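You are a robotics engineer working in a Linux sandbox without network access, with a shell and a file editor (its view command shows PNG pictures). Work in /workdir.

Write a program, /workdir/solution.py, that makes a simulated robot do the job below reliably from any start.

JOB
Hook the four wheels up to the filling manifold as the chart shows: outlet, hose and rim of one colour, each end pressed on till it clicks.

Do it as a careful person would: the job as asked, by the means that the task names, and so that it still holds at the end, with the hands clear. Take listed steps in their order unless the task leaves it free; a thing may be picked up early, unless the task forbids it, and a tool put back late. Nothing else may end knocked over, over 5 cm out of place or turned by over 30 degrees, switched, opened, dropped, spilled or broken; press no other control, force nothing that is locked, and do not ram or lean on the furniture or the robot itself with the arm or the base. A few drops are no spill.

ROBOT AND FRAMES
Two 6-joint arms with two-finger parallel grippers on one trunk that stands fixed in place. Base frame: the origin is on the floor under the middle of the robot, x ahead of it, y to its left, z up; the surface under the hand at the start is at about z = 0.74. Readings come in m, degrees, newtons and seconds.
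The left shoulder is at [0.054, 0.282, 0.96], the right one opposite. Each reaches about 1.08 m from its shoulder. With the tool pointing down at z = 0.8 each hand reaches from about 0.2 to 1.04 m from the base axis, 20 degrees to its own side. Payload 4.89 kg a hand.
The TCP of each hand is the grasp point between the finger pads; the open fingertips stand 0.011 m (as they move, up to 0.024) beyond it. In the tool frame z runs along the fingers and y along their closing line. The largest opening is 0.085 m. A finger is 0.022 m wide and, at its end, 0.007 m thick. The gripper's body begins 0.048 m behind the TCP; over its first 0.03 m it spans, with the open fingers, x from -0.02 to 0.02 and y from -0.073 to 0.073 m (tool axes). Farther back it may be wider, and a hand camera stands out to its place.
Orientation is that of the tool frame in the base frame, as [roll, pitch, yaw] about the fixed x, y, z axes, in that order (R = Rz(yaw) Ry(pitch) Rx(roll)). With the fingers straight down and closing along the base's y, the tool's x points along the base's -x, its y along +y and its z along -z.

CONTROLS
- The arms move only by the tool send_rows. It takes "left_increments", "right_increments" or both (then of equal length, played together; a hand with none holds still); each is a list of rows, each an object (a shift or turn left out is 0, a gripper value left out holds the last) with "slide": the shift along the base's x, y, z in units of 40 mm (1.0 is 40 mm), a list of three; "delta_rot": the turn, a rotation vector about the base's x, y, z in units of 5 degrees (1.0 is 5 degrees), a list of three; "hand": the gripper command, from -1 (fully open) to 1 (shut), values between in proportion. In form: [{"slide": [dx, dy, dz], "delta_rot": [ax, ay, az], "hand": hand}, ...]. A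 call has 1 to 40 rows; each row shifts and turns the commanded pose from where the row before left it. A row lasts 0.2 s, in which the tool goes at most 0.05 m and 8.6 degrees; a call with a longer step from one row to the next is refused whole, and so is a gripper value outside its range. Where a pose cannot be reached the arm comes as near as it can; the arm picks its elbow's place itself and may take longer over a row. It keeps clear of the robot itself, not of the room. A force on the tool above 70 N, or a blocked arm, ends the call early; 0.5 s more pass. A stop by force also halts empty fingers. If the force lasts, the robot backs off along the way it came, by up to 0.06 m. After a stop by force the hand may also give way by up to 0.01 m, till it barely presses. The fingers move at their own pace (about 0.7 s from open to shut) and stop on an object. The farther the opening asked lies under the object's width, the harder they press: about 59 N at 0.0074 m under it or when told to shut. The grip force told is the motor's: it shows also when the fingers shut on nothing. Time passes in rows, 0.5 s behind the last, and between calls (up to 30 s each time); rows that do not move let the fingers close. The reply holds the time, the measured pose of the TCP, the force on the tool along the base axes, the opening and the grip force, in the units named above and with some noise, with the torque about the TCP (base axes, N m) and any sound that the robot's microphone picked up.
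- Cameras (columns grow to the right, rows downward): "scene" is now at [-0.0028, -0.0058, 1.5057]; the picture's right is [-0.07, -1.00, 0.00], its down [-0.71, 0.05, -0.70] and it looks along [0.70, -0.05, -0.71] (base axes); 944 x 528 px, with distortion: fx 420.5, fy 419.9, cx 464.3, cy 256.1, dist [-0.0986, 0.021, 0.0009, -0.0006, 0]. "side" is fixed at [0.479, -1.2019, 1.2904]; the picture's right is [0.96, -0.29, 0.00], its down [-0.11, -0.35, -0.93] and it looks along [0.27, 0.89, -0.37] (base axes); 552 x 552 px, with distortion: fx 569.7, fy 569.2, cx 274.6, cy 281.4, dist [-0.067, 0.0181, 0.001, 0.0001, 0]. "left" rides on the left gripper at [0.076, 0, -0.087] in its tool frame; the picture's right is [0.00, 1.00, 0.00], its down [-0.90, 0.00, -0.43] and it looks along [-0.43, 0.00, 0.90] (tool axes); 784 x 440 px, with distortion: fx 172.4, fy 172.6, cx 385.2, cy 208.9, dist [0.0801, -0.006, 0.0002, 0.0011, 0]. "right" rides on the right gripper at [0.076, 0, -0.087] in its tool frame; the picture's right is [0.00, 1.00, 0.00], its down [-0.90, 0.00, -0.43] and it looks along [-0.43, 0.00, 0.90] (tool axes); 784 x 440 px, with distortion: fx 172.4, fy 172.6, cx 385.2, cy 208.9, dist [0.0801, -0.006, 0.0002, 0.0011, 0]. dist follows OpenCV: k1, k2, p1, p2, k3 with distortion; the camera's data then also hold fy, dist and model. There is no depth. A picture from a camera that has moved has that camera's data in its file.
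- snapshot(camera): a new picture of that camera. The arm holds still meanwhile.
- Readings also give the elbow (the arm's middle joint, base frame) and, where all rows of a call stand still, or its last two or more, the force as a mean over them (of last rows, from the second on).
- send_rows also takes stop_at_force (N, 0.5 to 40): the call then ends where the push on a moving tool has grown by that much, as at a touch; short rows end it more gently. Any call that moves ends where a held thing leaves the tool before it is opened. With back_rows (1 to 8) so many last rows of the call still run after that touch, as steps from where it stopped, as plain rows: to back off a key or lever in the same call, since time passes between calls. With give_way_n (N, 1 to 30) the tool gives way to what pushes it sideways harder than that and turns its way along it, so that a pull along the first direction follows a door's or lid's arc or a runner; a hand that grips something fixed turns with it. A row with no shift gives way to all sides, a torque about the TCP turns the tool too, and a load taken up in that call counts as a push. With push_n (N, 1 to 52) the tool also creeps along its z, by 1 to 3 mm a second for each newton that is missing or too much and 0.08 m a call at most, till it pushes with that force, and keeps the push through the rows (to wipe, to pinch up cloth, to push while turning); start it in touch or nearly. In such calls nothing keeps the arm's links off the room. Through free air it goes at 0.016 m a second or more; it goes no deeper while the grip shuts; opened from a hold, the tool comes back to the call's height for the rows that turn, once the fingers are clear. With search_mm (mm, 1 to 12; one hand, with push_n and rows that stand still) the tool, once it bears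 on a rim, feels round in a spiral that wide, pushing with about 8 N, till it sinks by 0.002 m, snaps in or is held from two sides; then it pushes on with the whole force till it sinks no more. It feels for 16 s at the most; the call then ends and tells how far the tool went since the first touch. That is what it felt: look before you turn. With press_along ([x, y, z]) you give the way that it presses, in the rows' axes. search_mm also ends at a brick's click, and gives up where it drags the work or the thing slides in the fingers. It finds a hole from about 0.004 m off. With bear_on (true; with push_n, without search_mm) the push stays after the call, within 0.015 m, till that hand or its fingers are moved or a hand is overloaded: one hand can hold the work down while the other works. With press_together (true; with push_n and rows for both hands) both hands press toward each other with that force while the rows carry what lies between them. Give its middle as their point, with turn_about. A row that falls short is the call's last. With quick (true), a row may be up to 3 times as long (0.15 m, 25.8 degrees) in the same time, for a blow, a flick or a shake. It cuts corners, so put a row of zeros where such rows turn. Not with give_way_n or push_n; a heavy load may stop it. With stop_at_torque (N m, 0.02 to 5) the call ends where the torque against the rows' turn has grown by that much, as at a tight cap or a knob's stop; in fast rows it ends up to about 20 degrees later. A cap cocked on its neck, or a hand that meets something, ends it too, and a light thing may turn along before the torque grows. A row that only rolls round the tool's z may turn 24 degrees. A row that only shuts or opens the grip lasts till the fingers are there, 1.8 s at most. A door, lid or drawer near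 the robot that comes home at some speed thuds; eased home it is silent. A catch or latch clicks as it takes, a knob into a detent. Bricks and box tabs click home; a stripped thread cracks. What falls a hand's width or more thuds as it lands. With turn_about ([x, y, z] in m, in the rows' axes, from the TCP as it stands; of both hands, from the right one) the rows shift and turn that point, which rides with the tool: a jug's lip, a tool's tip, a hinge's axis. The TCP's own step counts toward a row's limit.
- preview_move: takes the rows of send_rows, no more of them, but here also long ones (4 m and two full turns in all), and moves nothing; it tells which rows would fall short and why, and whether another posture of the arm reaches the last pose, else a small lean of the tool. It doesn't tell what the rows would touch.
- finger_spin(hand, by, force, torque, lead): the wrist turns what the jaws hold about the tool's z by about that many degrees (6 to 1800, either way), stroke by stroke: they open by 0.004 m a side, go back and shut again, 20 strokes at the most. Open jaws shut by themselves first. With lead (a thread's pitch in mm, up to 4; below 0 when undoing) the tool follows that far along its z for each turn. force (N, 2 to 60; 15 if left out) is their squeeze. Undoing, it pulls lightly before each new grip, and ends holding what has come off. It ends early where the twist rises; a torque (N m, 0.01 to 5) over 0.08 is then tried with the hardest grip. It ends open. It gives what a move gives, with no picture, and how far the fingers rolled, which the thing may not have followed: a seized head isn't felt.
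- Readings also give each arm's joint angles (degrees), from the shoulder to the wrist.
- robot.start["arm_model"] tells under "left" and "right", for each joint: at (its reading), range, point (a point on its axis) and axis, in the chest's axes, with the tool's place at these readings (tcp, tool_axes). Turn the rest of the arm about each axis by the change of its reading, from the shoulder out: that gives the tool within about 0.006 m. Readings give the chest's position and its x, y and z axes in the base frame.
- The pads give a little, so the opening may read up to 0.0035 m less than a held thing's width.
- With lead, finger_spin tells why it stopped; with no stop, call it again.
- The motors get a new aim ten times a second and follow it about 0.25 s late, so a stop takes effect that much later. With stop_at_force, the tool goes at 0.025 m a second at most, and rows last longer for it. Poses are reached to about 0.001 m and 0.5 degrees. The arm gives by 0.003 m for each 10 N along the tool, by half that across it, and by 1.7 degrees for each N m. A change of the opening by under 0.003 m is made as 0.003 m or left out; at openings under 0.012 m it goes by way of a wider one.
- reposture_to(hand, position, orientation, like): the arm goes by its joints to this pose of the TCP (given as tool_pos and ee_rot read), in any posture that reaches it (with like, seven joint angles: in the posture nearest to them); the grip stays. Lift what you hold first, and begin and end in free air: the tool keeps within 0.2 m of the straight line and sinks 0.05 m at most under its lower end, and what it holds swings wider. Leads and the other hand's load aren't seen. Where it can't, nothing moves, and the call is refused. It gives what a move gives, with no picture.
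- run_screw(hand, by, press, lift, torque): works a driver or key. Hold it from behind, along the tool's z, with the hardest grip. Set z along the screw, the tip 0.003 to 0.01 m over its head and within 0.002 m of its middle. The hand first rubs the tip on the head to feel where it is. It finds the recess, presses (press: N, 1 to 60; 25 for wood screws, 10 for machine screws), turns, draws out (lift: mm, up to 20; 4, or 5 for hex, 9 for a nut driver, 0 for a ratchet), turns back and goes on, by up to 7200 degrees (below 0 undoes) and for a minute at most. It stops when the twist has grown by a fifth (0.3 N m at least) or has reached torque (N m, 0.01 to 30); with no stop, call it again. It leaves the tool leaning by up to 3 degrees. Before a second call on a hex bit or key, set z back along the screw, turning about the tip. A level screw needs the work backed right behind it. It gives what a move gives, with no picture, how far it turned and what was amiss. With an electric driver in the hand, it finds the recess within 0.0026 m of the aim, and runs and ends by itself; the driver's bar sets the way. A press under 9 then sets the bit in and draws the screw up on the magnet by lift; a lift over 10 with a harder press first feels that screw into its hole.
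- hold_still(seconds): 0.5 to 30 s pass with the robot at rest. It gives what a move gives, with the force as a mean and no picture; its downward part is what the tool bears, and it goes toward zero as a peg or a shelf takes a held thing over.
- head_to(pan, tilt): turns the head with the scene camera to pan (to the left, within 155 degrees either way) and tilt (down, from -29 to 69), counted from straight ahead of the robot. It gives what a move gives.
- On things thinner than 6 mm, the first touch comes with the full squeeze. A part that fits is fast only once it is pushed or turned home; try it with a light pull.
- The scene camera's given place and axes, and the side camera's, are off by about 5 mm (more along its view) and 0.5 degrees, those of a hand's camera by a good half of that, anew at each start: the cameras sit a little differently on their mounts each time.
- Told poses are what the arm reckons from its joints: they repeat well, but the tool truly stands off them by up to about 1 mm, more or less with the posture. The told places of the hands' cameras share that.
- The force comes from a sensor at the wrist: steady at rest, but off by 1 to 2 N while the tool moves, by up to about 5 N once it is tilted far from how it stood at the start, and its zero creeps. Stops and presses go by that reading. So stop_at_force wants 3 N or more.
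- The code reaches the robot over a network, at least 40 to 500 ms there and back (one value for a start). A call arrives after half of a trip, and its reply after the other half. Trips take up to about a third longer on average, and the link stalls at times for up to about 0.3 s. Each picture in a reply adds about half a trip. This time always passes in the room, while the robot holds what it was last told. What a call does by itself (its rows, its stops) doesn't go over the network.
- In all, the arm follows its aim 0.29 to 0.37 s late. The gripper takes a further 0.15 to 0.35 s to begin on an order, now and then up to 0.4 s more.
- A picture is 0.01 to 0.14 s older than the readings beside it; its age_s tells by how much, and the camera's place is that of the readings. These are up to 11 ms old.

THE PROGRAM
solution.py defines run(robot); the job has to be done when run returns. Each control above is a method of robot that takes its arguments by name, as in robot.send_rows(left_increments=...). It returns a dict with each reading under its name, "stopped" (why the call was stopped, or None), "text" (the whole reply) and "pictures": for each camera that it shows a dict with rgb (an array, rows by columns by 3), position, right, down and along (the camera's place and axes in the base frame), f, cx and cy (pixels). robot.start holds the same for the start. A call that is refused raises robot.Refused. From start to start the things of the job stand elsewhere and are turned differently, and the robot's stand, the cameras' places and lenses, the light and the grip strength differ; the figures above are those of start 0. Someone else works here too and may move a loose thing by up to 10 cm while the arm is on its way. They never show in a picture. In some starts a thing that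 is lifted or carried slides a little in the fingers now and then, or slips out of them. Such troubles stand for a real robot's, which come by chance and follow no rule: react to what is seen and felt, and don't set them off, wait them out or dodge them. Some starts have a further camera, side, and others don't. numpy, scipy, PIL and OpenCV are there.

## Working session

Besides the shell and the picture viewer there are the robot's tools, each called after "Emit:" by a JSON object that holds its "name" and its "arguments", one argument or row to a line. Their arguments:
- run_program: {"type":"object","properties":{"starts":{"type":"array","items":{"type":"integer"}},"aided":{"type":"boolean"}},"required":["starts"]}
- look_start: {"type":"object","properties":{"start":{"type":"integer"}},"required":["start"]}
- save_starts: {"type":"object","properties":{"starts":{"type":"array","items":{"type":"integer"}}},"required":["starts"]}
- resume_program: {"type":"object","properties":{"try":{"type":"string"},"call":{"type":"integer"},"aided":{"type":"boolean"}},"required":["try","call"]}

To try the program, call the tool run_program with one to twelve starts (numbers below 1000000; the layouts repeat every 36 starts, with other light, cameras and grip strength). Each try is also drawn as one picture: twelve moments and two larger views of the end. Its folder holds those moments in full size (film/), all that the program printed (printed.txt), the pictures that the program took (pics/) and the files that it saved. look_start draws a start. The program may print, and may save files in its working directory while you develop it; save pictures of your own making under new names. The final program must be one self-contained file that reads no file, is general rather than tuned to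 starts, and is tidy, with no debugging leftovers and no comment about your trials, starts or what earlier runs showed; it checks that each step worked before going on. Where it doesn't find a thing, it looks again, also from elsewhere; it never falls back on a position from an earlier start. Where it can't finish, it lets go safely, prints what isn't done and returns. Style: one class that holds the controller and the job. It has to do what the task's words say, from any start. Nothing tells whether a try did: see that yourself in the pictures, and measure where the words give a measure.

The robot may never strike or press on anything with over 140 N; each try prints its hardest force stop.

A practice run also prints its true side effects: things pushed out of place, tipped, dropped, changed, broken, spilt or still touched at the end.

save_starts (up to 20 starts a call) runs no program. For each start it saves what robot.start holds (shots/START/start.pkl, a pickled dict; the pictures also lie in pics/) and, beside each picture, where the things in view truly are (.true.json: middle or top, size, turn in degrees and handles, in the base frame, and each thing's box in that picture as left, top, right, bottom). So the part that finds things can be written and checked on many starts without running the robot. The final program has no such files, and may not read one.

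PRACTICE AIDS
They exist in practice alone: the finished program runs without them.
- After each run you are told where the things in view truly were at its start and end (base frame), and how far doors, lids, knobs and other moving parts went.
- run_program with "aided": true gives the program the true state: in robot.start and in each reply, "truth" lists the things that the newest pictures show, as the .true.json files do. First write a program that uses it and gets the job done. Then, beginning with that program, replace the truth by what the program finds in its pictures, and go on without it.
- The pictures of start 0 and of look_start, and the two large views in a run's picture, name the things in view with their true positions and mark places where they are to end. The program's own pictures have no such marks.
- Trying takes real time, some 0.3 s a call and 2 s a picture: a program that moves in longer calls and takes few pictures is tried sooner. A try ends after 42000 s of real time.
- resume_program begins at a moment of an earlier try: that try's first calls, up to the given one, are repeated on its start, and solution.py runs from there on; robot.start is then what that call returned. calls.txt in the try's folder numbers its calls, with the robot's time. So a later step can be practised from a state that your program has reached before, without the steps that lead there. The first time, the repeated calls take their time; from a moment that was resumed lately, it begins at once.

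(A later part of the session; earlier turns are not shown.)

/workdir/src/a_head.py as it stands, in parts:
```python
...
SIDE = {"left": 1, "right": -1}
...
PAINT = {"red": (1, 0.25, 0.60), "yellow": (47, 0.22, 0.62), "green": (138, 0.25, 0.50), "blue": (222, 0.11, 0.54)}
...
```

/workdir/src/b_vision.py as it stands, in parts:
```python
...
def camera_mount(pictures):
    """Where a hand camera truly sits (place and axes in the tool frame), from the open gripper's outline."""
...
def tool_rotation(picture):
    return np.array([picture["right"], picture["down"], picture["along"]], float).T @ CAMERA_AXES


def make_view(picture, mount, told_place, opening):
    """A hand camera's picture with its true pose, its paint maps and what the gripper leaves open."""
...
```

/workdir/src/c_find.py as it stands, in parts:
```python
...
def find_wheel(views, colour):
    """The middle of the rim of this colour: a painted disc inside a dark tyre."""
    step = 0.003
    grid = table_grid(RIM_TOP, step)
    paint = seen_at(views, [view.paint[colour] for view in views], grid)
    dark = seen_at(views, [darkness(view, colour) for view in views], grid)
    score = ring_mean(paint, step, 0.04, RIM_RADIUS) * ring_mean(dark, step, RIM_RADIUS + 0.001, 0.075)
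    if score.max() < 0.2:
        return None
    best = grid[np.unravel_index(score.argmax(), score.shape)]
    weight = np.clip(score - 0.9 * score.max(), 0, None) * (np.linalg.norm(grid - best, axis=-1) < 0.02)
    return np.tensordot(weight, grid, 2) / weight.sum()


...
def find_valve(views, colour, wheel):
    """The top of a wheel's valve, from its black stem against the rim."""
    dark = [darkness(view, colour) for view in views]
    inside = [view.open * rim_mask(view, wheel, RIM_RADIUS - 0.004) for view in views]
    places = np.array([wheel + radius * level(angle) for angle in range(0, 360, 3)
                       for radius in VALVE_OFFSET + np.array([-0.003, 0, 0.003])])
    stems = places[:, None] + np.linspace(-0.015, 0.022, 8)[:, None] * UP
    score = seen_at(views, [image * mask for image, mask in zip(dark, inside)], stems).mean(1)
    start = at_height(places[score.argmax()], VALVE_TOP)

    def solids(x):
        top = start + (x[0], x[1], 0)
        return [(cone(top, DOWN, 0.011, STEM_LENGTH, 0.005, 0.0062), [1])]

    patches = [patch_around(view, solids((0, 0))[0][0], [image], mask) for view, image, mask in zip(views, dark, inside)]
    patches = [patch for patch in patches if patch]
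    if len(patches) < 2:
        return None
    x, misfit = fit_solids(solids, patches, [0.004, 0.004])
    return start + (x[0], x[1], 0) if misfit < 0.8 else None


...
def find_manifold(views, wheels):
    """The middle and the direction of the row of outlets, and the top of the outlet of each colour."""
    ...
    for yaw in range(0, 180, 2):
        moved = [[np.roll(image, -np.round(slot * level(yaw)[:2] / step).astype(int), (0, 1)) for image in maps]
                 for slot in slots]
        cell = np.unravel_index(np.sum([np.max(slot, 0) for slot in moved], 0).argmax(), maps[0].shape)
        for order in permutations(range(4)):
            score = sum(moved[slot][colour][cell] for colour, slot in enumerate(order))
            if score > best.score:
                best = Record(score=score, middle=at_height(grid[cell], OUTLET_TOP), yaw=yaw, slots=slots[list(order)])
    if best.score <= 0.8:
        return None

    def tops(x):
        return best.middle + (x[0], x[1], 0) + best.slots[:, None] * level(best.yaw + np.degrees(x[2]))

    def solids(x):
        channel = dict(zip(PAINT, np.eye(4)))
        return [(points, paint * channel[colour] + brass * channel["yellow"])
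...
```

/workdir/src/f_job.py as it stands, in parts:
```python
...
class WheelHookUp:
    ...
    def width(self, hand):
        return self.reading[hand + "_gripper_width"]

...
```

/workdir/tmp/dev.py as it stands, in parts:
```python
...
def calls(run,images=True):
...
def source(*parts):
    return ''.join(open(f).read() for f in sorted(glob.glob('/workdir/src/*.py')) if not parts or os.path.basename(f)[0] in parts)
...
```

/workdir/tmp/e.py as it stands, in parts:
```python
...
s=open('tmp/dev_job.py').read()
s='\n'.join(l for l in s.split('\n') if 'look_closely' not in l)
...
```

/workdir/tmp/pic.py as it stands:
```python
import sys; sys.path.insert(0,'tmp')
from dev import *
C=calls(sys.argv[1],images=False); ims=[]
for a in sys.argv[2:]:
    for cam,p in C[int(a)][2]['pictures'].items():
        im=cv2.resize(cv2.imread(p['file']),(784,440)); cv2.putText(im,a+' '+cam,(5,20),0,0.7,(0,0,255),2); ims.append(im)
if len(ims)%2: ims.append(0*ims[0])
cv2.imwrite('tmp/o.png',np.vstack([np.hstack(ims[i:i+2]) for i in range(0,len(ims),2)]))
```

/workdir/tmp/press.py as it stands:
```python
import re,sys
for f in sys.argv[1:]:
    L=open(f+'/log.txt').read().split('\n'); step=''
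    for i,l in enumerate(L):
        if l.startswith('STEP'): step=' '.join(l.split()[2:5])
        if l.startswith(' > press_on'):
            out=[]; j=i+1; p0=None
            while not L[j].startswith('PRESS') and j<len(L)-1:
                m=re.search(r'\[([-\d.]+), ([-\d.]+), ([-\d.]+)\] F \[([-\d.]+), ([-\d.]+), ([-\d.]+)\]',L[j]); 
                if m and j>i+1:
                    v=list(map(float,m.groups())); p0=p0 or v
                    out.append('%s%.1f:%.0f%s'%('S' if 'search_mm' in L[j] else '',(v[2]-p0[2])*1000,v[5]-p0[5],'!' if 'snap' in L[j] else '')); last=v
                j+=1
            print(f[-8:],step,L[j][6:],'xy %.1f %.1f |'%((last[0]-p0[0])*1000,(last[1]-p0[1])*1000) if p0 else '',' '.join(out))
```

```bash
cd /workdir && python3 tmp/press.py runs/024_start42 runs/024_start87 runs/024_start96 | grep -v "True  xy" | cut -c1-260;  python3 tmp/press.py runs/024_start42 runs/024_start48 | grep "plug True"| cut -c1-260; echo; for r in 024_start84 024_start87 024_start96 024_start75; do echo == $r; grep -B3 "^CARRY False" runs/$r/log.txt | grep -v "    end\|    plan" | cut -c1-200; done; grep -B5 "^LINED.*None" runs/024_start75/log.txt | cut -c1-200
```

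```text
_start42 left yellow plug False  xy -1.8 0.1 | 0.0:0 0.1:0 -5.3:2 -5.4:6 -5.5:11 -5.4:17 -5.6:22 -5.1:3 -5.1:1 25.9:-1
_start42 left yellow plug False  xy -0.7 -0.3 | 0.0:0 0.0:0 -4.9:2 -4.9:7 -5.0:13 -5.1:18 -5.1:23 -4.6:4 -3.7:0 25.8:-1
_start42 left yellow plug False  xy 0.1 -0.9 | 0.0:0 -0.1:-0 -1.2:1 -4.0:-0 -7.1:1 -10.2:0 -13.5:1 -16.4:0 -18.7:0 -18.7:-0 -18.7:0 -18.7:0 -21.9:1 -22.7:1 -22.7:1 -22.7:1 -22.7:1 -22.7:1 -22.7:1 -22.7:1 -22.7:1 -22.7:1 -22.7:1 -22.7:0 -22.7:1 -22.7:1 -22.7:1 
_start42 left green plug False  xy 0.2 0.0 | 0.0:0 0.1:-0 -4.9:2 -5.0:6 -5.1:11 -5.0:4 -3.9:0 26.3:0
_start42 left green plug False  xy -0.1 0.6 | 0.0:0 0.1:0 -4.9:1 -4.9:5 -5.0:10 -4.8:3 -4.8:1 26.0:-1
_start42 left green plug False  xy 1.1 0.1 | 0.0:0 0.1:-0 -3.9:1 -3.9:5 -4.0:10 -3.9:4 -3.8:0 26.8:-1
_start42 left green plug False  xy 0.1 -0.2 | 0.0:0 0.4:1 -5.0:1 -4.9:6 -5.0:10 -4.9:3 -4.9:1 26.3:-0
_start42 left green plug False  xy 0.7 0.2 | 0.0:0 0.1:-0 -6.7:1 -6.8:5 -7.0:10 -7.2:14 -7.3:19 -6.9:6 -6.8:1 27.2:-0
_start87 left yellow chuck True [('yellow', 'chuck')] xy -1.7 4.3 | 0.0:0 0.0:0 -5.0:1 S-9.1:-1 -8.3:-2 -8.4:3 -8.5:8 -9.0:13 -9.5:19 -10.1:23 -11.3:27 -11.4:30 -13.5:34 -16.7:32 -21.7:30 -21.3:4 -21.2:1 -20.9:-2
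_start87 right blue plug False  xy -1.0 -0.1 | 0.0:0 0.1:0 -5.1:1 -5.1:6 -5.2:10 -5.4:15 -5.6:20 -5.3:4 -5.3:0 27.1:0
_start87 right blue plug False  xy -1.2 0.3 | 0.0:0 0.2:0 -4.9:1 -5.1:5 -5.0:10 -5.2:16 -5.4:21 -5.0:4 -4.4:-0 26.8:-0
_start87 right blue plug False  xy 1.5 -0.3 | 0.0:0 0.1:-0 -6.6:0 -6.8:6 -8.1:10 -8.2:16 -8.4:21 -7.8:3 -6.7:-0 26.1:-1
_start87 right blue plug True [('blue', 'plug')] xy -1.3 -1.2 | 0.0:0 0.2:-0 -8.8:1 -8.8:6 -9.6:10 -10.5:14 -11.0:18 -11.3:22 -11.5:27 -11.7:32 -12.2:37 -13.2:39 -13.5:45 -14.1:49 -13.3:8 -13.1:2 -12.9:-2
_start96 left red plug False  xy -1.0 0.3 | 0.0:0 0.2:-0 -5.6:1 -5.5:7 -5.5:12 -5.6:18 -5.1:1 25.1:-1
_start96 left red plug True [('red', 'plug')] xy 0.2 0.8 | 0.0:0 0.0:-0 -9.4:-3 -7.3:7 -9.8:8 -10.7:13 -10.9:18 -11.9:22 -12.0:27 -12.2:33 -12.5:36 -17.3:34 -20.8:32 -24.5:32 -24.2:1 -24.1:-0 -24.1:-0
_start42 left red plug True  xy -0.6 -2.9 | 0.0:0 0.1:0 -8.2:-0 -8.2:3 -8.4:10 -11.8:9 -12.8:14 -13.2:18 -14.0:22 -18.5:19! -18.5:25 -18.2:2 -18.2:0 -18.2:0
_start42 left yellow plug True  xy 0.4 -1.1 | 0.0:0 0.2:0 -9.7:-0 -9.6:3 -9.8:11 -13.8:9 -13.9:14 -14.4:17 -14.6:23 -15.9:26 -16.0:30 -16.1:35 -20.4:33! -20.0:2 -19.9:1 -20.0:0
_start42 left blue plug True  xy 1.4 -2.1 | 0.0:0 0.0:0 -7.9:1 -7.9:5 -9.1:9 -10.1:11 -13.8:10 -13.9:16 -14.7:19 -15.0:23 -15.4:28 -19.0:26 -20.2:29! -20.1:5 -20.0:1
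_start42 left green plug True  xy -2.1 -2.4 | 0.0:0 0.1:0 -4.4:1 S-10.0:2 -9.3:0 -9.4:6 -9.6:10 -13.5:10 -13.9:13 -14.4:18 -14.9:22 -15.5:24 -19.9:22! -19.9:28 -19.6:6 -19.5:2 -19.4:-2
_start48 right red plug True  xy 1.3 -0.8 | 0.0:0 0.0:0 -10.5:-2 -10.5:2 -12.0:6 -13.3:8 -13.8:12 -14.7:16 -15.3:20 -19.6:17! -19.7:23 -19.7:28 -19.5:4 -19.5:1 -19.4:3
_start48 left yellow plug True  xy -0.8 0.8 | 0.0:0 0.0:0 -9.3:1 -9.4:7 -9.7:12 -13.7:10 -13.8:14 -14.5:18 -14.7:23 -16.2:27 -16.3:33 -16.5:37 -20.5:36! -20.2:0 -20.2:-1 -20.2:2
_start48 left blue plug True  xy 0.1 1.1 | 0.0:0 0.0:0 -7.9:-3 -7.8:3 -8.0:7 -9.1:10 -9.1:14 -12.9:14 -13.0:19 -14.3:22 -14.4:26 -14.6:31 -18.7:28! -18.9:1 -18.8:1 -18.8:1 -18.8:2
_start48 left green plug True  xy -0.3 1.4 | 0.0:0 0.1:0 -11.8:1 -11.8:6 -12.1:11 -12.8:14 -13.8:17 -14.2:20 -17.8:18! -18.0:24 -18.1:29 -17.9:6 -17.9:3 -17.8:-2

== 024_start84
TAKE [-0.0047  0.      0.0186] [ 0.71 -0.    0.71] m0.00 0.0179
 > carry
   #113 l t425 17 {'stop_at_force': 7} [0.7689, 0.4688, 0.8107] F [0.4, 0.8, 0.5] w 0.0 stopped in row 3 (left hand): the held thing left the tool;  
CARRY False
--
TAKE [-0.0057  0.      0.0192] [0.71 0.   0.71] m0.00 0.0179
 > carry
   #456 r t1482 16 {'stop_at_force': 7} [0.6755, 0.0543, 0.7917] F [0.7, 1.7, 2.1] w 0.0 stopped in row 2 (right hand): the held thing left the tool; 
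CARRY False
== 024_start87
 > carry
   #266 l t808 16 {'stop_at_force': 7} [0.8819, 0.1374, 0.9648] F [3.1, -0.4, 2.2] w 0.0056 stopped in row 2 (left hand): the force on the tool changed  
   #267 l t810 15 {'stop_at_force': 7} [0.8779, 0.1445, 0.9746] F [1.6, -3.0, 0.6] w 0.0056 stopped in row 2 (left hand): the force on the tool changed  
CARRY False
--
TAKE [-0.0057  0.      0.0182] [ 0.7  -0.    0.71] m0.00 0.018
 > carry
   #491 r t1443 23 {'stop_at_force': 7} [1.0563, -0.4898, 0.8037] F [0.8, -3.6, 0.3] w 0.0 stopped in row 2 (right hand): the held thing left the tool; 
CARRY False
== 024_start96
TAKE [-0.0056  0.      0.0178] [ 0.7  -0.    0.71] m0.00 0.0179
 > carry
   #116 l t340 18 {'stop_at_force': 7} [0.7823, 0.4548, 0.8204] F [1.5, 0.3, 0.3] w 0.0 stopped in row 4 (left hand): the held thing left the tool;  
CARRY False
--
TAKE [-0.0047  0.      0.018 ] [0.71 0.   0.7 ] m0.00 0.0179
 > carry
   #297 r t906 25 {'stop_at_force': 7} [0.734, -0.4283, 0.827] F [-3.6, -1.5, -0.4] w 0.0 stopped in row 5 (right hand): the held thing left the tool; 
CARRY False
--
TAKE [-0.0056  0.      0.0188] [ 0.71 -0.    0.71] m0.00 0.0179
 > carry
   #320 r t984 25 {'stop_at_force': 7} [0.7353, -0.1126, 0.8186] F [3.6, 2.3, 2.2] w 0.0 stopped in row 4 (right hand): the held thing left the tool; 
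CARRY False
== 024_start75
 > carry
   #71 r t221 13 {'stop_at_force': 7} [0.6873, -0.1238, 0.8981] F [-1.0, 0.2, -4.7] w 0.0052 stopped in row 8 (right hand): the force on the tool changed 
   #72 r t222 6 {'stop_at_force': 7} [0.6888, -0.1237, 0.8991] F [-2.5, 0.1, -7.8] w 0.0052 stopped in row 1 (right hand): the force on the tool changed 
CARRY False
--
TAKE [-0.0043  0.      0.018 ] [0.82 0.   0.58] m0.00 0.0181
 > carry
   #651 l t2010 23 {'stop_at_force': 7} [0.7545, -0.1864, 0.8116] F [-0.2, 1.2, 0.0] w 0.0 stopped in row 3 (left hand): the held thing left the tool;  
CARRY False
   #159 l t521 2 {'stop_at_force': 8} [0.8458, 0.0434, 0.9129] F [-0.1, 0.6, -0.1] w 0.0181  
CARRY True
 > line_up
   #160 l t522 2  [0.8468, 0.0415, 0.9046] F [0.4, 1.0, 0.3] w 0.0181  
   #161 snap left
LINED [-0.0052  0.      0.0184] [0.71 0.   0.71] m0.00 -> None socket [0.8493 0.025  0.808 ]
--
   #189 l t620 9 {'stop_at_force': 8} [0.8431, 0.0407, 0.9145] F [0.4, 1.4, -0.2] w 0.0181  
CARRY True
 > line_up
   #190 l t621 2  [0.844, 0.0398, 0.9038] F [0.3, 1.3, 0.3] w 0.0181  
   #191 snap left
LINED [-0.0053  0.      0.0181] [ 0.7  -0.    0.71] m0.00 -> None socket [0.8493 0.025  0.808 ]
--
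   #244 l t814 9 {'stop_at_force': 8} [0.8464, 0.0413, 0.9146] F [0.1, 1.3, -0.3] w 0.0181  
CARRY True
 > line_up
   #245 l t815 2  [0.8462, 0.0424, 0.9046] F [0.3, 1.3, 0.1] w 0.0181  
   #246 snap left
LINED [-0.0057  0.      0.0192] [ 0.71 -0.    0.71] m0.00 -> None socket [0.8493 0.025  0.808 ]
--
 > line_up
   #479 r t1477 4  [0.939, -0.0094, 0.9035] F [0.2, 2.7, -2.6] w 0.0188  
   #480 snap right
   #481 r t1479 6  [0.9883, -0.0178, 0.8998] F [-5.8, 1.8, -4.5] w 0.0188  
   #482 snap right
LINED [-0.0023  0.      0.0163] [0.82 0.   0.57] m0.00 -> None socket [0.9663 0.0008 0.818 ]
```

View /workdir/runs/024_start74/film.png

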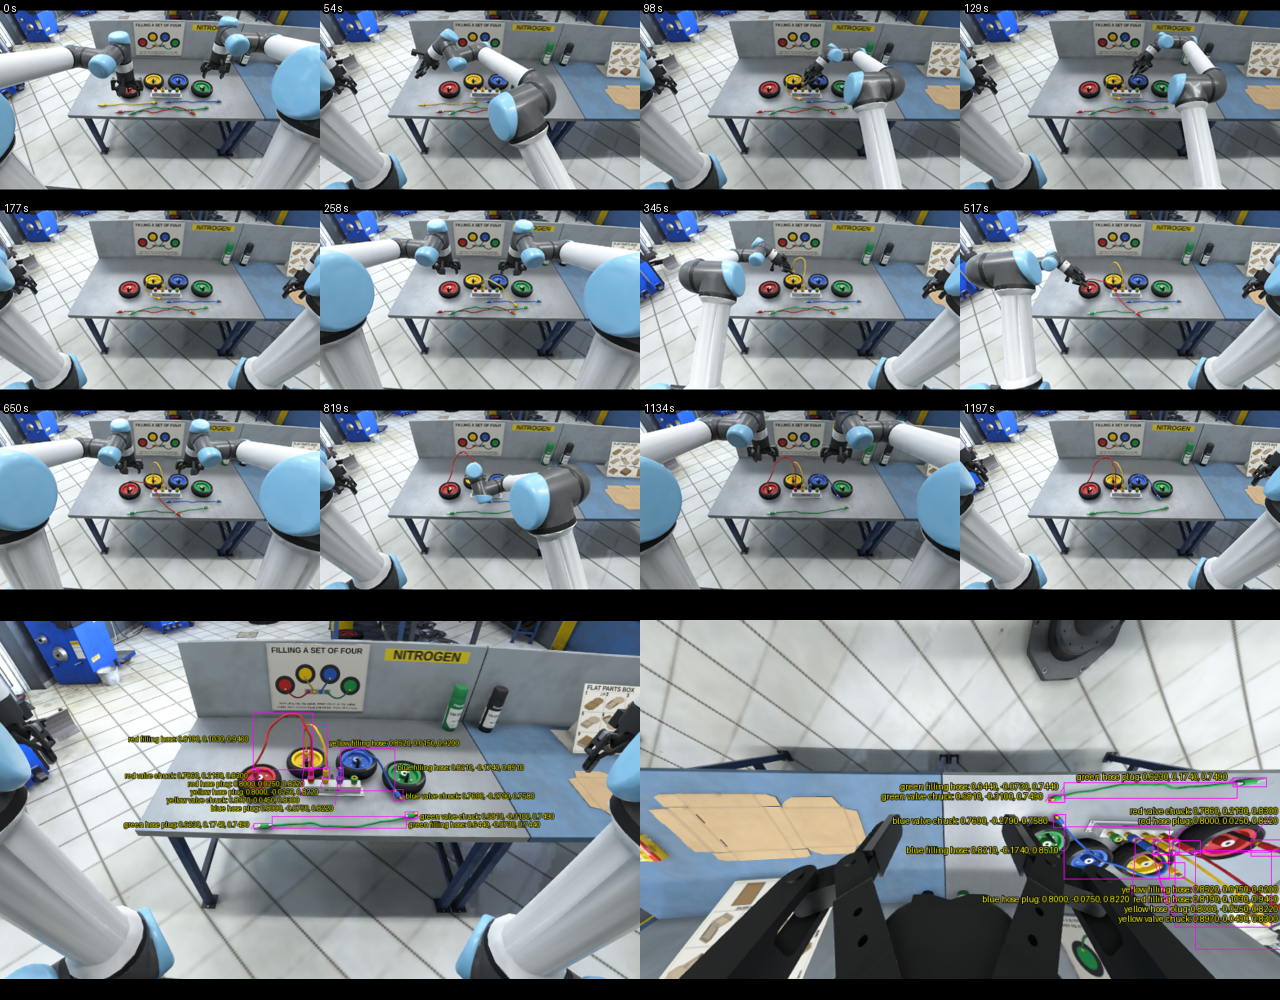

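```bash
cd /workdir && grep -n "SURVEY False" -B30 runs/024_start74/log.txt | grep snap | head -14 | awk '{print $2,$4}' | tr '\n' ' '; cat > tmp/v1.py <<'E'
import sys; sys.path.insert(0,'tmp')
from dev import *
exec(source()); G=globals()
def load(run,wanted):
    """views at some calls, with the run's own calibration"""
    C=calls(run,images=False); M={}; last=None; width={}
    def pic(i):
        (cam,p),=C[i][2]['pictures'].items(); p['rgb']=cv2.imread(p['file'])[:,:,::-1].copy(); return cam,p
    first=[pic(i) for i in range(1,13) if C[i][0]=='snapshot']
    st=C[0][2]
    for h in SIDE:
        p=st['pictures'][h]; M[h]=camera_mount([q for c,q in first if c==h]),(p['position']-st[h+'_tool_pos'])@tool_rotation(p)
    V=[]
    for i,(n,kw,r) in enumerate(C):
        if n!='snapshot' and 'refused' not in r: last=r
        if i in wanted and n=='snapshot':
            h,p=pic(i)
            if h in SIDE: v=make_view(p,*M[h],last[h+'_gripper_width']); v.rgb=p['rgb']; v.call=i; v.hand=h; V.append(v)
    return V
E
python3 tmp/pic.py runs/024_start75 161 191 246 482
```

```text
#288 left #289 right #291 left #292 right #294 left #295 right #297 left #298 right #300 left #301 right #303 left #304 right #306 left #307 right 
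```

View /workdir/tmp/o.png

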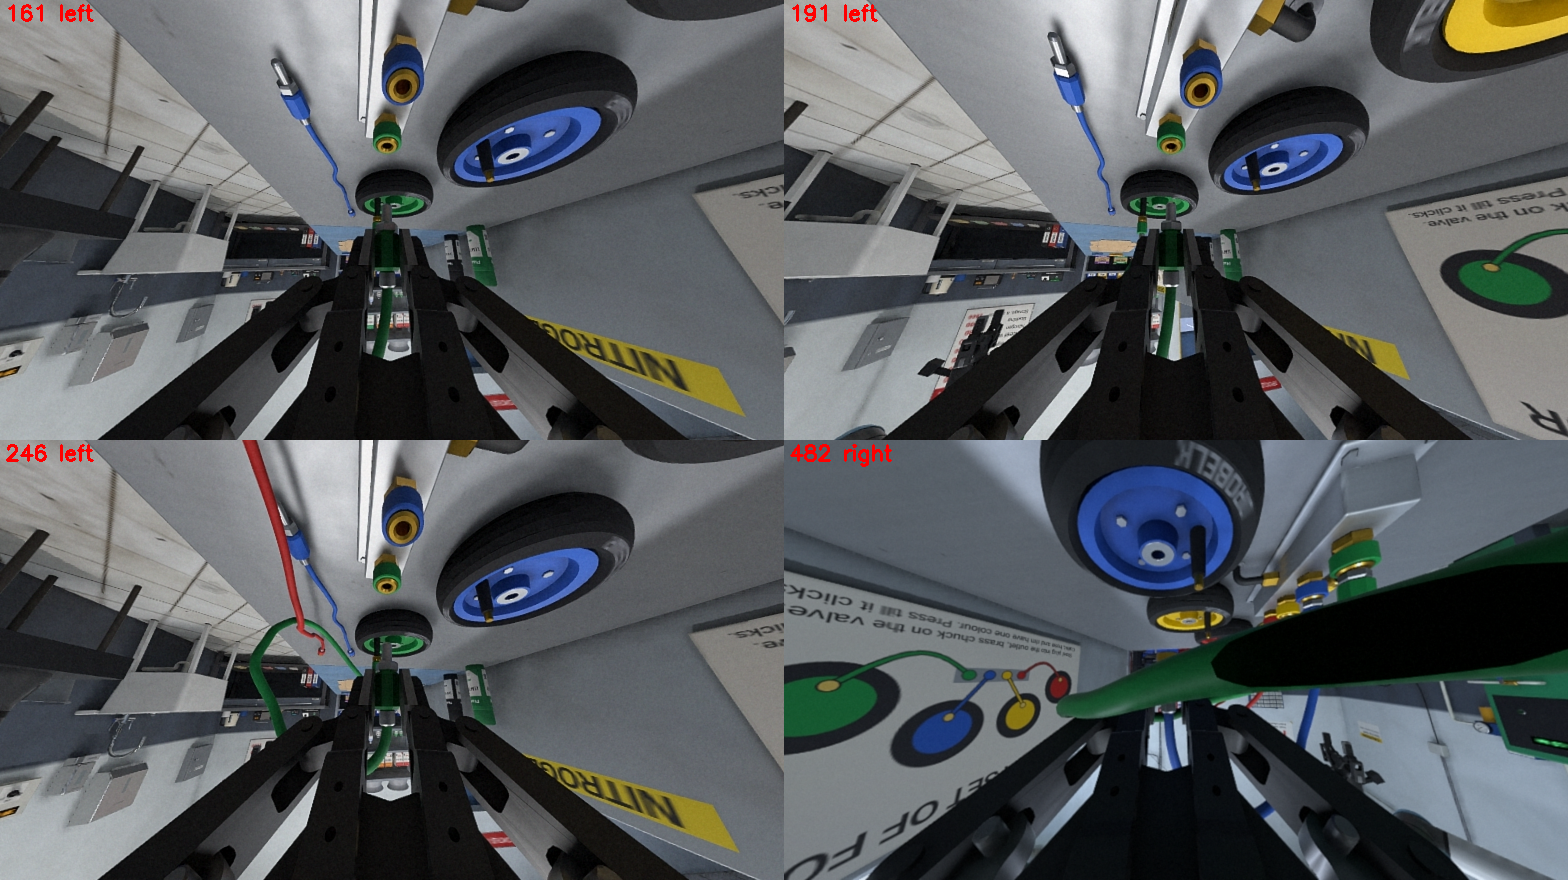

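```bash
cd /workdir && python3 - <<'E'
import sys; sys.path.insert(0,'tmp')
from v1 import *
V=load('runs/024_start74',range(288,308))
f0=fit_solids
def spy(*a,**k):
    r=f0(*a,**k); print('   fit',r[0],r[1],len(a[1])); return r
import v1; v1.G['fit_solids']=spy
for n in (8,14):
  for c in PAINT:
    w=find_wheel(V[:n],c); print(n,c,w, None if w is None else find_valve(V[:n],c,w))
ims=[cv2.resize(v.rgb[:,:,::-1],None,fx=1,fy=1) for v in V[:8]]
cv2.imwrite('tmp/o.png',np.vstack([np.hstack(ims[i:i+2]) for i in (2,4,6)]))
V=load('runs/024_start75',[161])
print(V[0].rgb[235:270:4,378:395:4].reshape(9,-1)); print(V[0].paint['green'][235:270:4,378:395:4])
E
```

```text
   fit [0.0006 0.0015] 0.7103008105072611 8
8 red [0.8162 0.207  0.782 ] [0.7862 0.2134 0.818 ]
   fit [0.0012 0.0009] 0.8224997524983507 8
8 yellow [0.9258 0.0399 0.782 ] None
   fit [-0.0001 -0.    ] 0.4110334048139281 8
8 green [ 0.8524 -0.3172  0.782 ] [ 0.8214 -0.3172  0.818 ]
   fit [ 0.0036 -0.0005] 0.7313147035558183 8
8 blue [ 0.9243 -0.1495  0.782 ] [ 0.897  -0.1467  0.818 ]
   fit [0.0003 0.0014] 0.6793377418293298 14
14 red [0.8165 0.2072 0.782 ] [0.7862 0.2135 0.818 ]
   fit [0.0006 0.0003] 0.812633651631517 14
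14 yellow [0.9263 0.0398 0.782 ] None
   fit [-0.0001 -0.0001] 0.3840596918128037 14
14 green [ 0.8524 -0.3174  0.782 ] [ 0.8213 -0.3175  0.818 ]
   fit [ 0.0027 -0.0008] 0.712363605188951 14
14 blue [ 0.9256 -0.1496  0.782 ] [ 0.8974 -0.1471  0.818 ]
[[ 2 11  5  8 27 11  7 31 12 11 31 17  1  6  3]
 [ 3 10  1  9 28 14  6 28 11  9 29 14  0  9  1]
 [ 1 11  3  5 25 13  8 29 13  6 28 13  0 12  2]
 [ 0 10  0  5 27 13  6 27 14  4 25 12  0  8  2]
 [ 0  8  0 12 30 17  5 27 10  5 31 15  1 12  6]
 [ 0  7  4 11 30 17  9 32 16  7 30 15  1 16  3]
 [ 0  9  5  8 28 12  6 28 14  5 30 14  0 13  3]
 [ 0  9  3  9 30 15 10 34 19  4 27 11  4 21  7]
 [33 65 44 38 71 49 26 64 40 25 64 36 53 82 61]]
[[0.     0.1311 0.239  0.2075 0.    ]
 [0.     0.1555 0.1759 0.1814 0.    ]
 [0.     0.1081 0.1927 0.1778 0.    ]
 [0.     0.1554 0.1529 0.1108 0.    ]
 [0.     0.1708 0.1541 0.2435 0.    ]
 [0.     0.181  0.2615 0.2222 0.    ]
 [0.     0.1638 0.1777 0.2221 0.    ]
 [0.     0.2068 0.2986 0.1556 0.0206]
 [0.7489 0.7114 0.9166 0.97   0.5078]]
```

View /workdir/tmp/o.png

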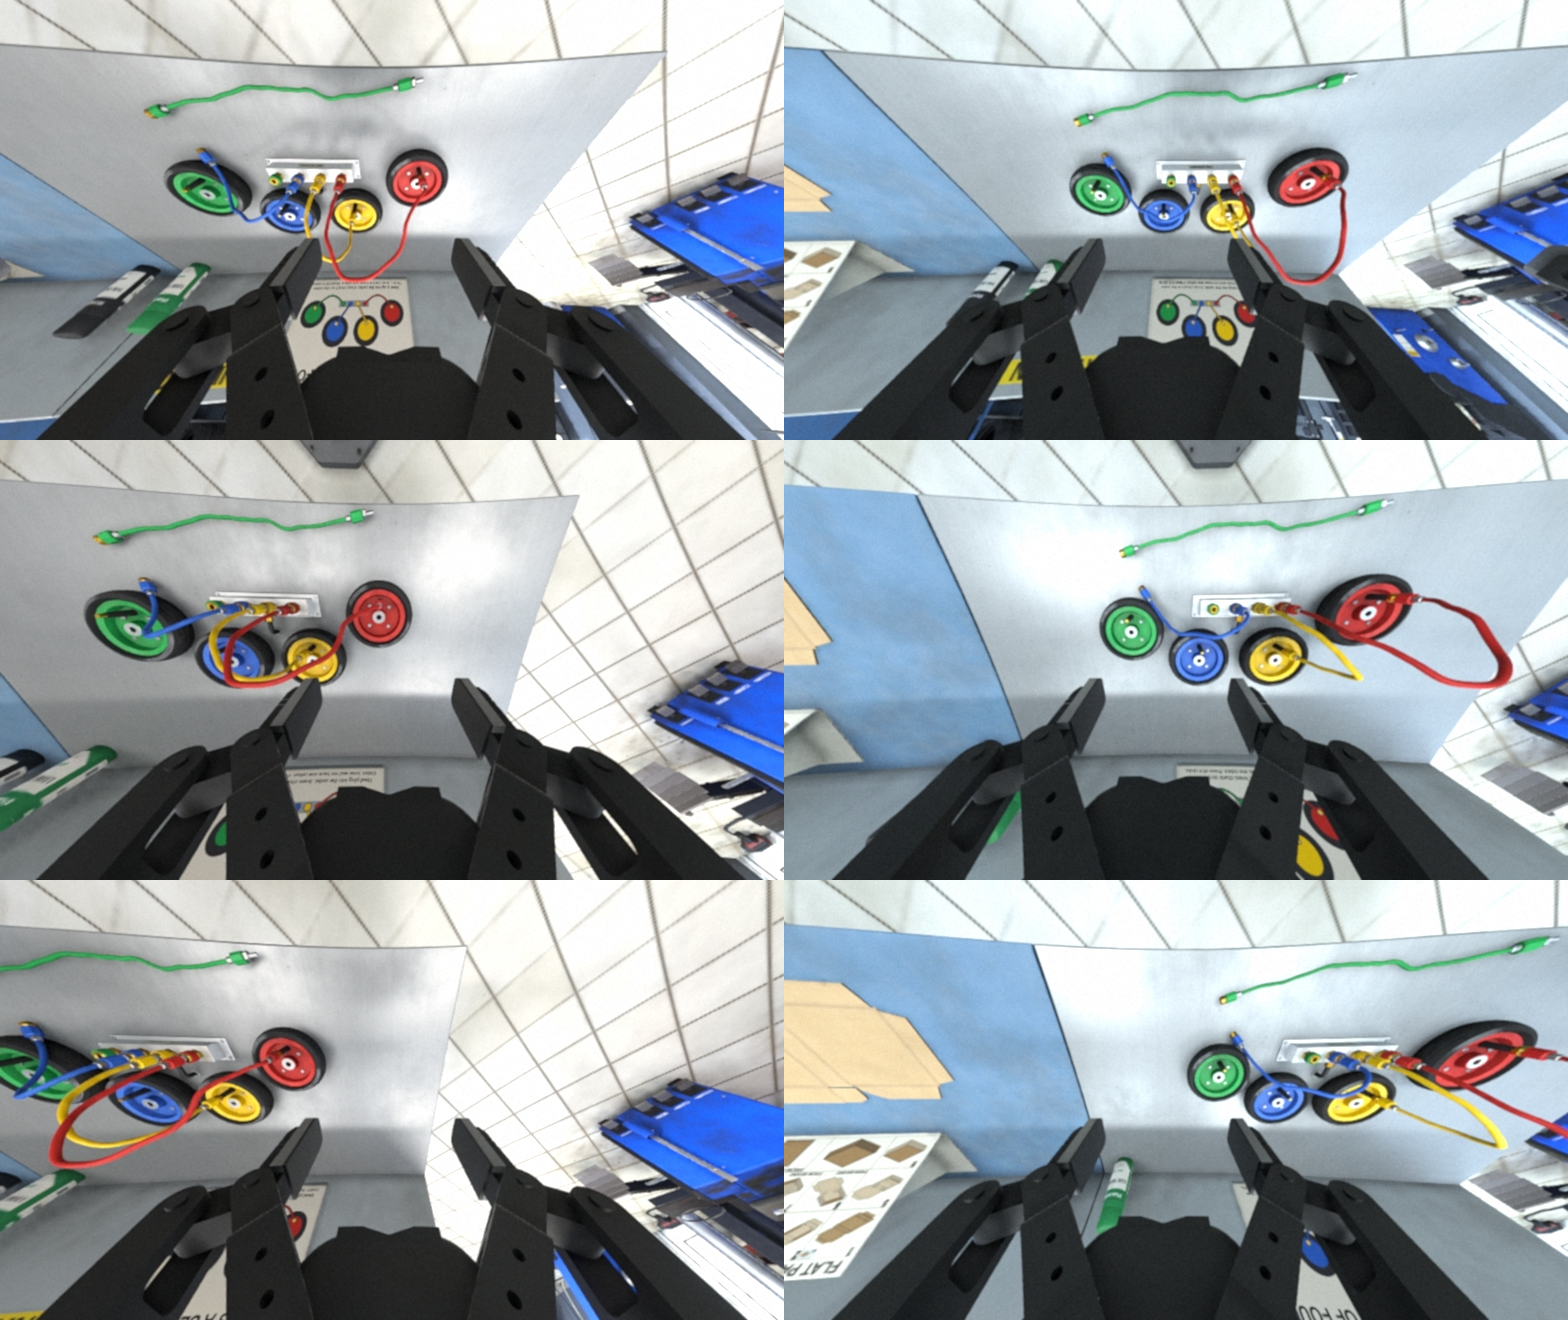

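```bash
cd /workdir && df -h . | tail -1; ls runs | tr '\n' ' '; cat tmp/b5.py
```

```text
/dev/vda        252G  5.4G   76G   7% /
003_start0 004_start0 005_start0 006_start0 007_start0 008_start0 009_start0 009_start1 009_start12 009_start15 009_start17 009_start2 009_start24 009_start26 009_start3 009_start30 009_start31 009_start6 010_start0 010_start1 011_start0 012_start0 012_start1 012_start17 012_start2 013_start17 014_start0 015_start2 016_start0 017_start2 018_start0 018_start12 018_start15 018_start17 018_start3 018_start31 018_start5 018_start6 019_start12 019_start17 019_start2 019_start24 019_start26 019_start30 019_start7 019_start9 020_start38 020_start39 020_start42 020_start48 020_start51 020_start60 020_start62 020_start66 022_start48 024_start42 024_start48 024_start74 024_start75 024_start78 024_start84 024_start87 024_start96 import sys; sys.path.insert(0,'tmp')
from dev import *
exec(source()); G=globals()
for extra in sys.argv[2:]: exec(open(extra).read() if extra.endswith('.py') else extra)
cases=pickle.load(open('tmp/cases.pkl','rb')); E=[]; MF=[]; t0=time.process_time()
for name,(on,L) in cases.items():
    if sys.argv[1]!='all' and not any(w in name for w in sys.argv[1].split(',')): continue
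    V,s,T=load_survey(name,G,6); s.on=on; s.ends={e:f for e,f in s.ends.items() if e not in on}
    for c,loose,(pts,th) in L:
        s.hoses[c]=thinned(pts)
        found={f.kind:f for f in find_fittings(V,s,c,pts,th)}
        for k in loose:
            t=T[tname(c,k)]; e=found.get(k)
            if not e: print(name,c,k,'missed',t['centre'],t['tilt']); E.append((t['tilt'],99,99)); continue
            d=e.middle+e.axis*(0.0065 if k=='plug' else 0.001)-t['centre']; dt=np.degrees(np.arccos(abs(e.axis[2])))-min(t['tilt'],180-t['tilt'])
            E.append((t['tilt'],np.linalg.norm(d)*1000,dt)); MF.append((k=='chuck',e.misfit))
            if np.linalg.norm(d)>0.0045 or abs(dt)>4: print(name,c,k,'off',(1000*d).round(),'%.0f'%dt,t['centre'],t['tilt'],'m%.2f'%e.misfit)
E=np.array(E)
for nm,m in (('flat',E[:,0]==90),('tilted',E[:,0]!=90)):
    e=E[m]; ok=e[:,1]<99; print(nm,len(e),'missed',(~ok).sum(),'>4deg',(abs(e[ok,2])>4).sum(),'>8deg',(abs(e[ok,2])>8).sum(),'>4.5mm',(e[ok,1]>4.5).sum(),'median mm %.1f deg %.1f'%(np.median(e[ok,1]),np.median(abs(e[ok,2]))))
print('cpu',time.process_time()-t0)

MF=np.array(MF)
for k in (0,1): print('misfit',k,np.percentile(MF[MF[:,0]==k,1],[5,50,90,97,100]).round(2))
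```

```bash
cd /workdir && cat > tmp/sv.py <<'E'
import sys; sys.path.insert(0,'tmp')
from dev import *
class Run:
    def __init__(s,run,G):
        s.G=G; s.C=C=calls(run,images=False); s.surveys=[]; cur=[]; last=None; s.width={}; s.name=run
        for i,(n,kw,r) in enumerate(C):
            if n=='send_rows':
                if 'refused' not in r: last=r
                if not ('left_increments' in kw and 'right_increments' in kw):
                    if len(cur)>=8: s.surveys.append(cur[:8])
                    cur=[]
            elif n=='snapshot' and kw['camera'] in ('left','right') and last:
                s.width[i]=last[kw['camera']+'_gripper_width']
                if s.width[i]>0.084: cur.append(i)
        if len(cur)>=8: s.surveys.append(cur[:8])
        first=[s.pic(i) for i in s.surveys[0]]; st=C[0][2]; s.M={}
        for h in ('left','right'):
            p=st['pictures'][h]; s.M[h]=G['camera_mount']([q for c,q in first if c==h]),(p['position']-st[h+'_tool_pos'])@G['tool_rotation'](p)
    def pic(s,i):
        (cam,p),=s.C[i][2]['pictures'].items(); p=dict(p); p['rgb']=cv2.imread(p['file'])[:,:,::-1].copy(); return cam,p
    def view(s,i):
        h,p=s.pic(i); v=s.G['make_view'](p,*s.M[h],s.width[i]); v.rgb=p['rgb']; v.call=i; v.hand=h; v.truth={t['name']:t for t in s.C[i][2].get('truth',[])}; return v
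    def views(s,k): return [s.view(i) for i in s.surveys[k]]
E
cat > tmp/b6.py <<'E'
import sys; sys.path.insert(0,'tmp')
from sv import *
src=source().replace("    if score.max() < 0.2:","    NOTE['w']=score.max()\n    if score.max() < 0.2:").replace("    return start + (x[0], x[1], 0) if misfit","    NOTE['v']=misfit\n    return start + (x[0], x[1], 0) if 1 or misfit").replace("    if best.score <= 0.8:","    NOTE['m']=best.score\n    if best.score <= 0.8:")
NOTE={}; exec(src); G=globals()
for run in sys.argv[1:]:
    R=Run(run,G); out=run[5:]
    for k in (0,-1):
        V=R.views(k); W={}; ws=[]; vs=[]; rs=[]
        for c in PAINT:
            W[c]=find_wheel(V,c); ws.append(NOTE['w']); v=find_valve(V,c,W[c]); vs.append(NOTE['v']); rs.append(1000*np.linalg.norm((v-W[c])[:2]))
        if k==0:
            m=find_manifold(V,W); out+=' grey %s m %.2f'%([int(np.median(v.rgb.max(2)[v.open>0])) for v in V[2:4]],NOTE['m'])
        out+=' | w %s v %s r %s'%(np.round(ws,2),np.round(vs,2),np.round(rs).astype(int))
    print(out,flush=True)
E
(python3 tmp/b6.py runs/018_* runs/019_* > tmp/b6a.txt 2>&1 &) ; python3 tmp/b6.py runs/020_* runs/024_* > tmp/b6b.txt 2>&1; sleep 20; cat tmp/b6a.txt tmp/b6b.txt
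```

```text
018_start0 grey [178, 152] m 1.31 | w [0.59 0.53 0.54 0.49] v [0.41 0.49 0.24 0.41] r [33 33 33 32] | w [0.51 0.46 0.49 0.42] v [0.56 0.6  0.32 0.45] r [34 32 32 32]
018_start12 grey [164, 177] m 1.39 | w [0.55 0.46 0.46 0.34] v [0.46 0.47 0.35 0.41] r [33 34 33 33] | w [0.57 0.52 0.51 0.45] v [0.37 0.52 0.39 0.39] r [33 33 34 32]
Traceback (most recent call last):
  File "/workdir/tmp/b6.py", line 6, in <module>
    R=Run(run,G); out=run[5:]
  File "/workdir/tmp/sv.py", line 16, in __init__
    first=[s.pic(i) for i in s.surveys[0]]; st=C[0][2]; s.M={}
                             ~~~~~~~~~^^^
IndexError: list index out of range
020_start38 grey [193, 179] m 1.80 | w [0.54 0.47 0.47 0.47] v [0.54 0.57 0.29 0.38] r [31 31 34 32] | w [0.45 0.29 0.38 0.28] v [0.66 0.7  0.36 0.54] r [30 30 33 31]
020_start39 grey [190, 197] m 1.98 | w [0.47 0.42 0.49 0.42] v [0.52 0.61 0.28 0.45] r [31 31 33 32] | w [0.41 0.3  0.46 0.33] v [0.6  0.74 0.32 0.47] r [31 30 33 29]
020_start42 grey [149, 184] m 1.73 | w [0.59 0.49 0.51 0.49] v [0.44 0.47 0.25 0.34] r [33 32 34 33] | w [0.51 0.38 0.5  0.38] v [0.58 0.61 0.34 0.52] r [32 32 34 32]
020_start48 grey [163, 169] m 1.79 | w [0.63 0.58 0.5  0.57] v [0.38 0.41 0.24 0.29] r [32 32 30 32] | w [0.54 0.41 0.5  0.47] v [0.47 0.58 0.27 0.39] r [31 31 31 31]
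020_start51 grey [126, 151] m 1.86 | w [0.63 0.63 0.59 0.55] v [0.34 0.37 0.23 0.27] r [31 32 34 33] | w [0.56 0.51 0.55 0.44] v [0.42 0.52 0.32 0.37] r [31 32 34 32]
020_start60 grey [206, 178] m 1.87 | w [0.54 0.42 0.49 0.41] v [0.44 0.48 0.27 0.41] r [34 34 34 33] | w [0.46 0.33 0.43 0.32] v [0.55 0.64 0.32 0.52] r [32 33 33 31]
020_start62 grey [172, 147] m 1.72 | w [0.59 0.55 0.51 0.48] v [0.41 0.51 0.26 0.4 ] r [32 32 34 32] | w [0.5  0.43 0.43 0.32] v [0.49 0.65 0.3  0.49] r [32 31 32 31]
020_start66 grey [166, 215] m 1.87 | w [0.51 0.47 0.46 0.47] v [0.47 0.51 0.25 0.36] r [33 32 31 31] | w [0.44 0.32 0.4  0.33] v [0.58 0.7  0.34 0.48] r [31 31 30 28]
024_start42 grey [149, 184] m 1.73 | w [0.59 0.49 0.51 0.49] v [0.44 0.48 0.24 0.35] r [33 32 34 33] | w [0.51 0.39 0.47 0.39] v [0.44 0.58 0.3  0.43] r [33 32 34 32]
024_start48 grey [163, 169] m 1.80 | w [0.63 0.58 0.5  0.57] v [0.37 0.41 0.24 0.29] r [32 32 30 32] | w [0.55 0.36 0.51 0.44] v [0.45 0.52 0.28 0.38] r [31 30 31 31]
024_start74 grey [193, 206] m 1.83 | w [0.48 0.44 0.43 0.41] v [0.59 0.67 0.33 0.51] r [31 30 32 30] | w [0.4  0.29 0.32 0.25] v [0.71 0.82 0.41 0.73] r [31 30 31 27]
024_start75 grey [133, 155] m 2.02 | w [0.69 0.66 0.65 0.61] v [0.3  0.35 0.23 0.31] r [34 34 34 34] | w [0.63 0.53 0.6  0.45] v [0.37 0.52 0.33 0.43] r [33 33 33 32]
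024_start78 grey [184, 173] m 1.85 | w [0.55 0.48 0.51 0.42] v [0.45 0.48 0.26 0.44] r [33 33 32 31] | w [0.49 0.35 0.44 0.3 ] v [0.55 0.62 0.31 0.5 ] r [32 31 31 29]
024_start84 grey [154, 154] m 1.92 | w [0.61 0.55 0.5  0.54] v [0.43 0.48 0.24 0.35] r [34 35 31 33] | w [0.51 0.4  0.5  0.41] v [0.46 0.63 0.32 0.49] r [34 33 31 32]
024_start87 grey [149, 162] m 1.74 | w [0.62 0.58 0.57 0.54] v [0.4  0.41 0.19 0.31] r [32 31 32 31] | w [0.49 0.41 0.49 0.37] v [0.54 0.57 0.28 0.44] r [31 31 31 29]
024_start96 grey [145, 132] m 1.80 | w [0.66 0.52 0.63 0.62] v [0.34 0.41 0.19 0.29] r [33 34 33 33] | w [0.57 0.46 0.56 0.49] v [0.4  0.53 0.25 0.41] r [32 31 32 31]
```

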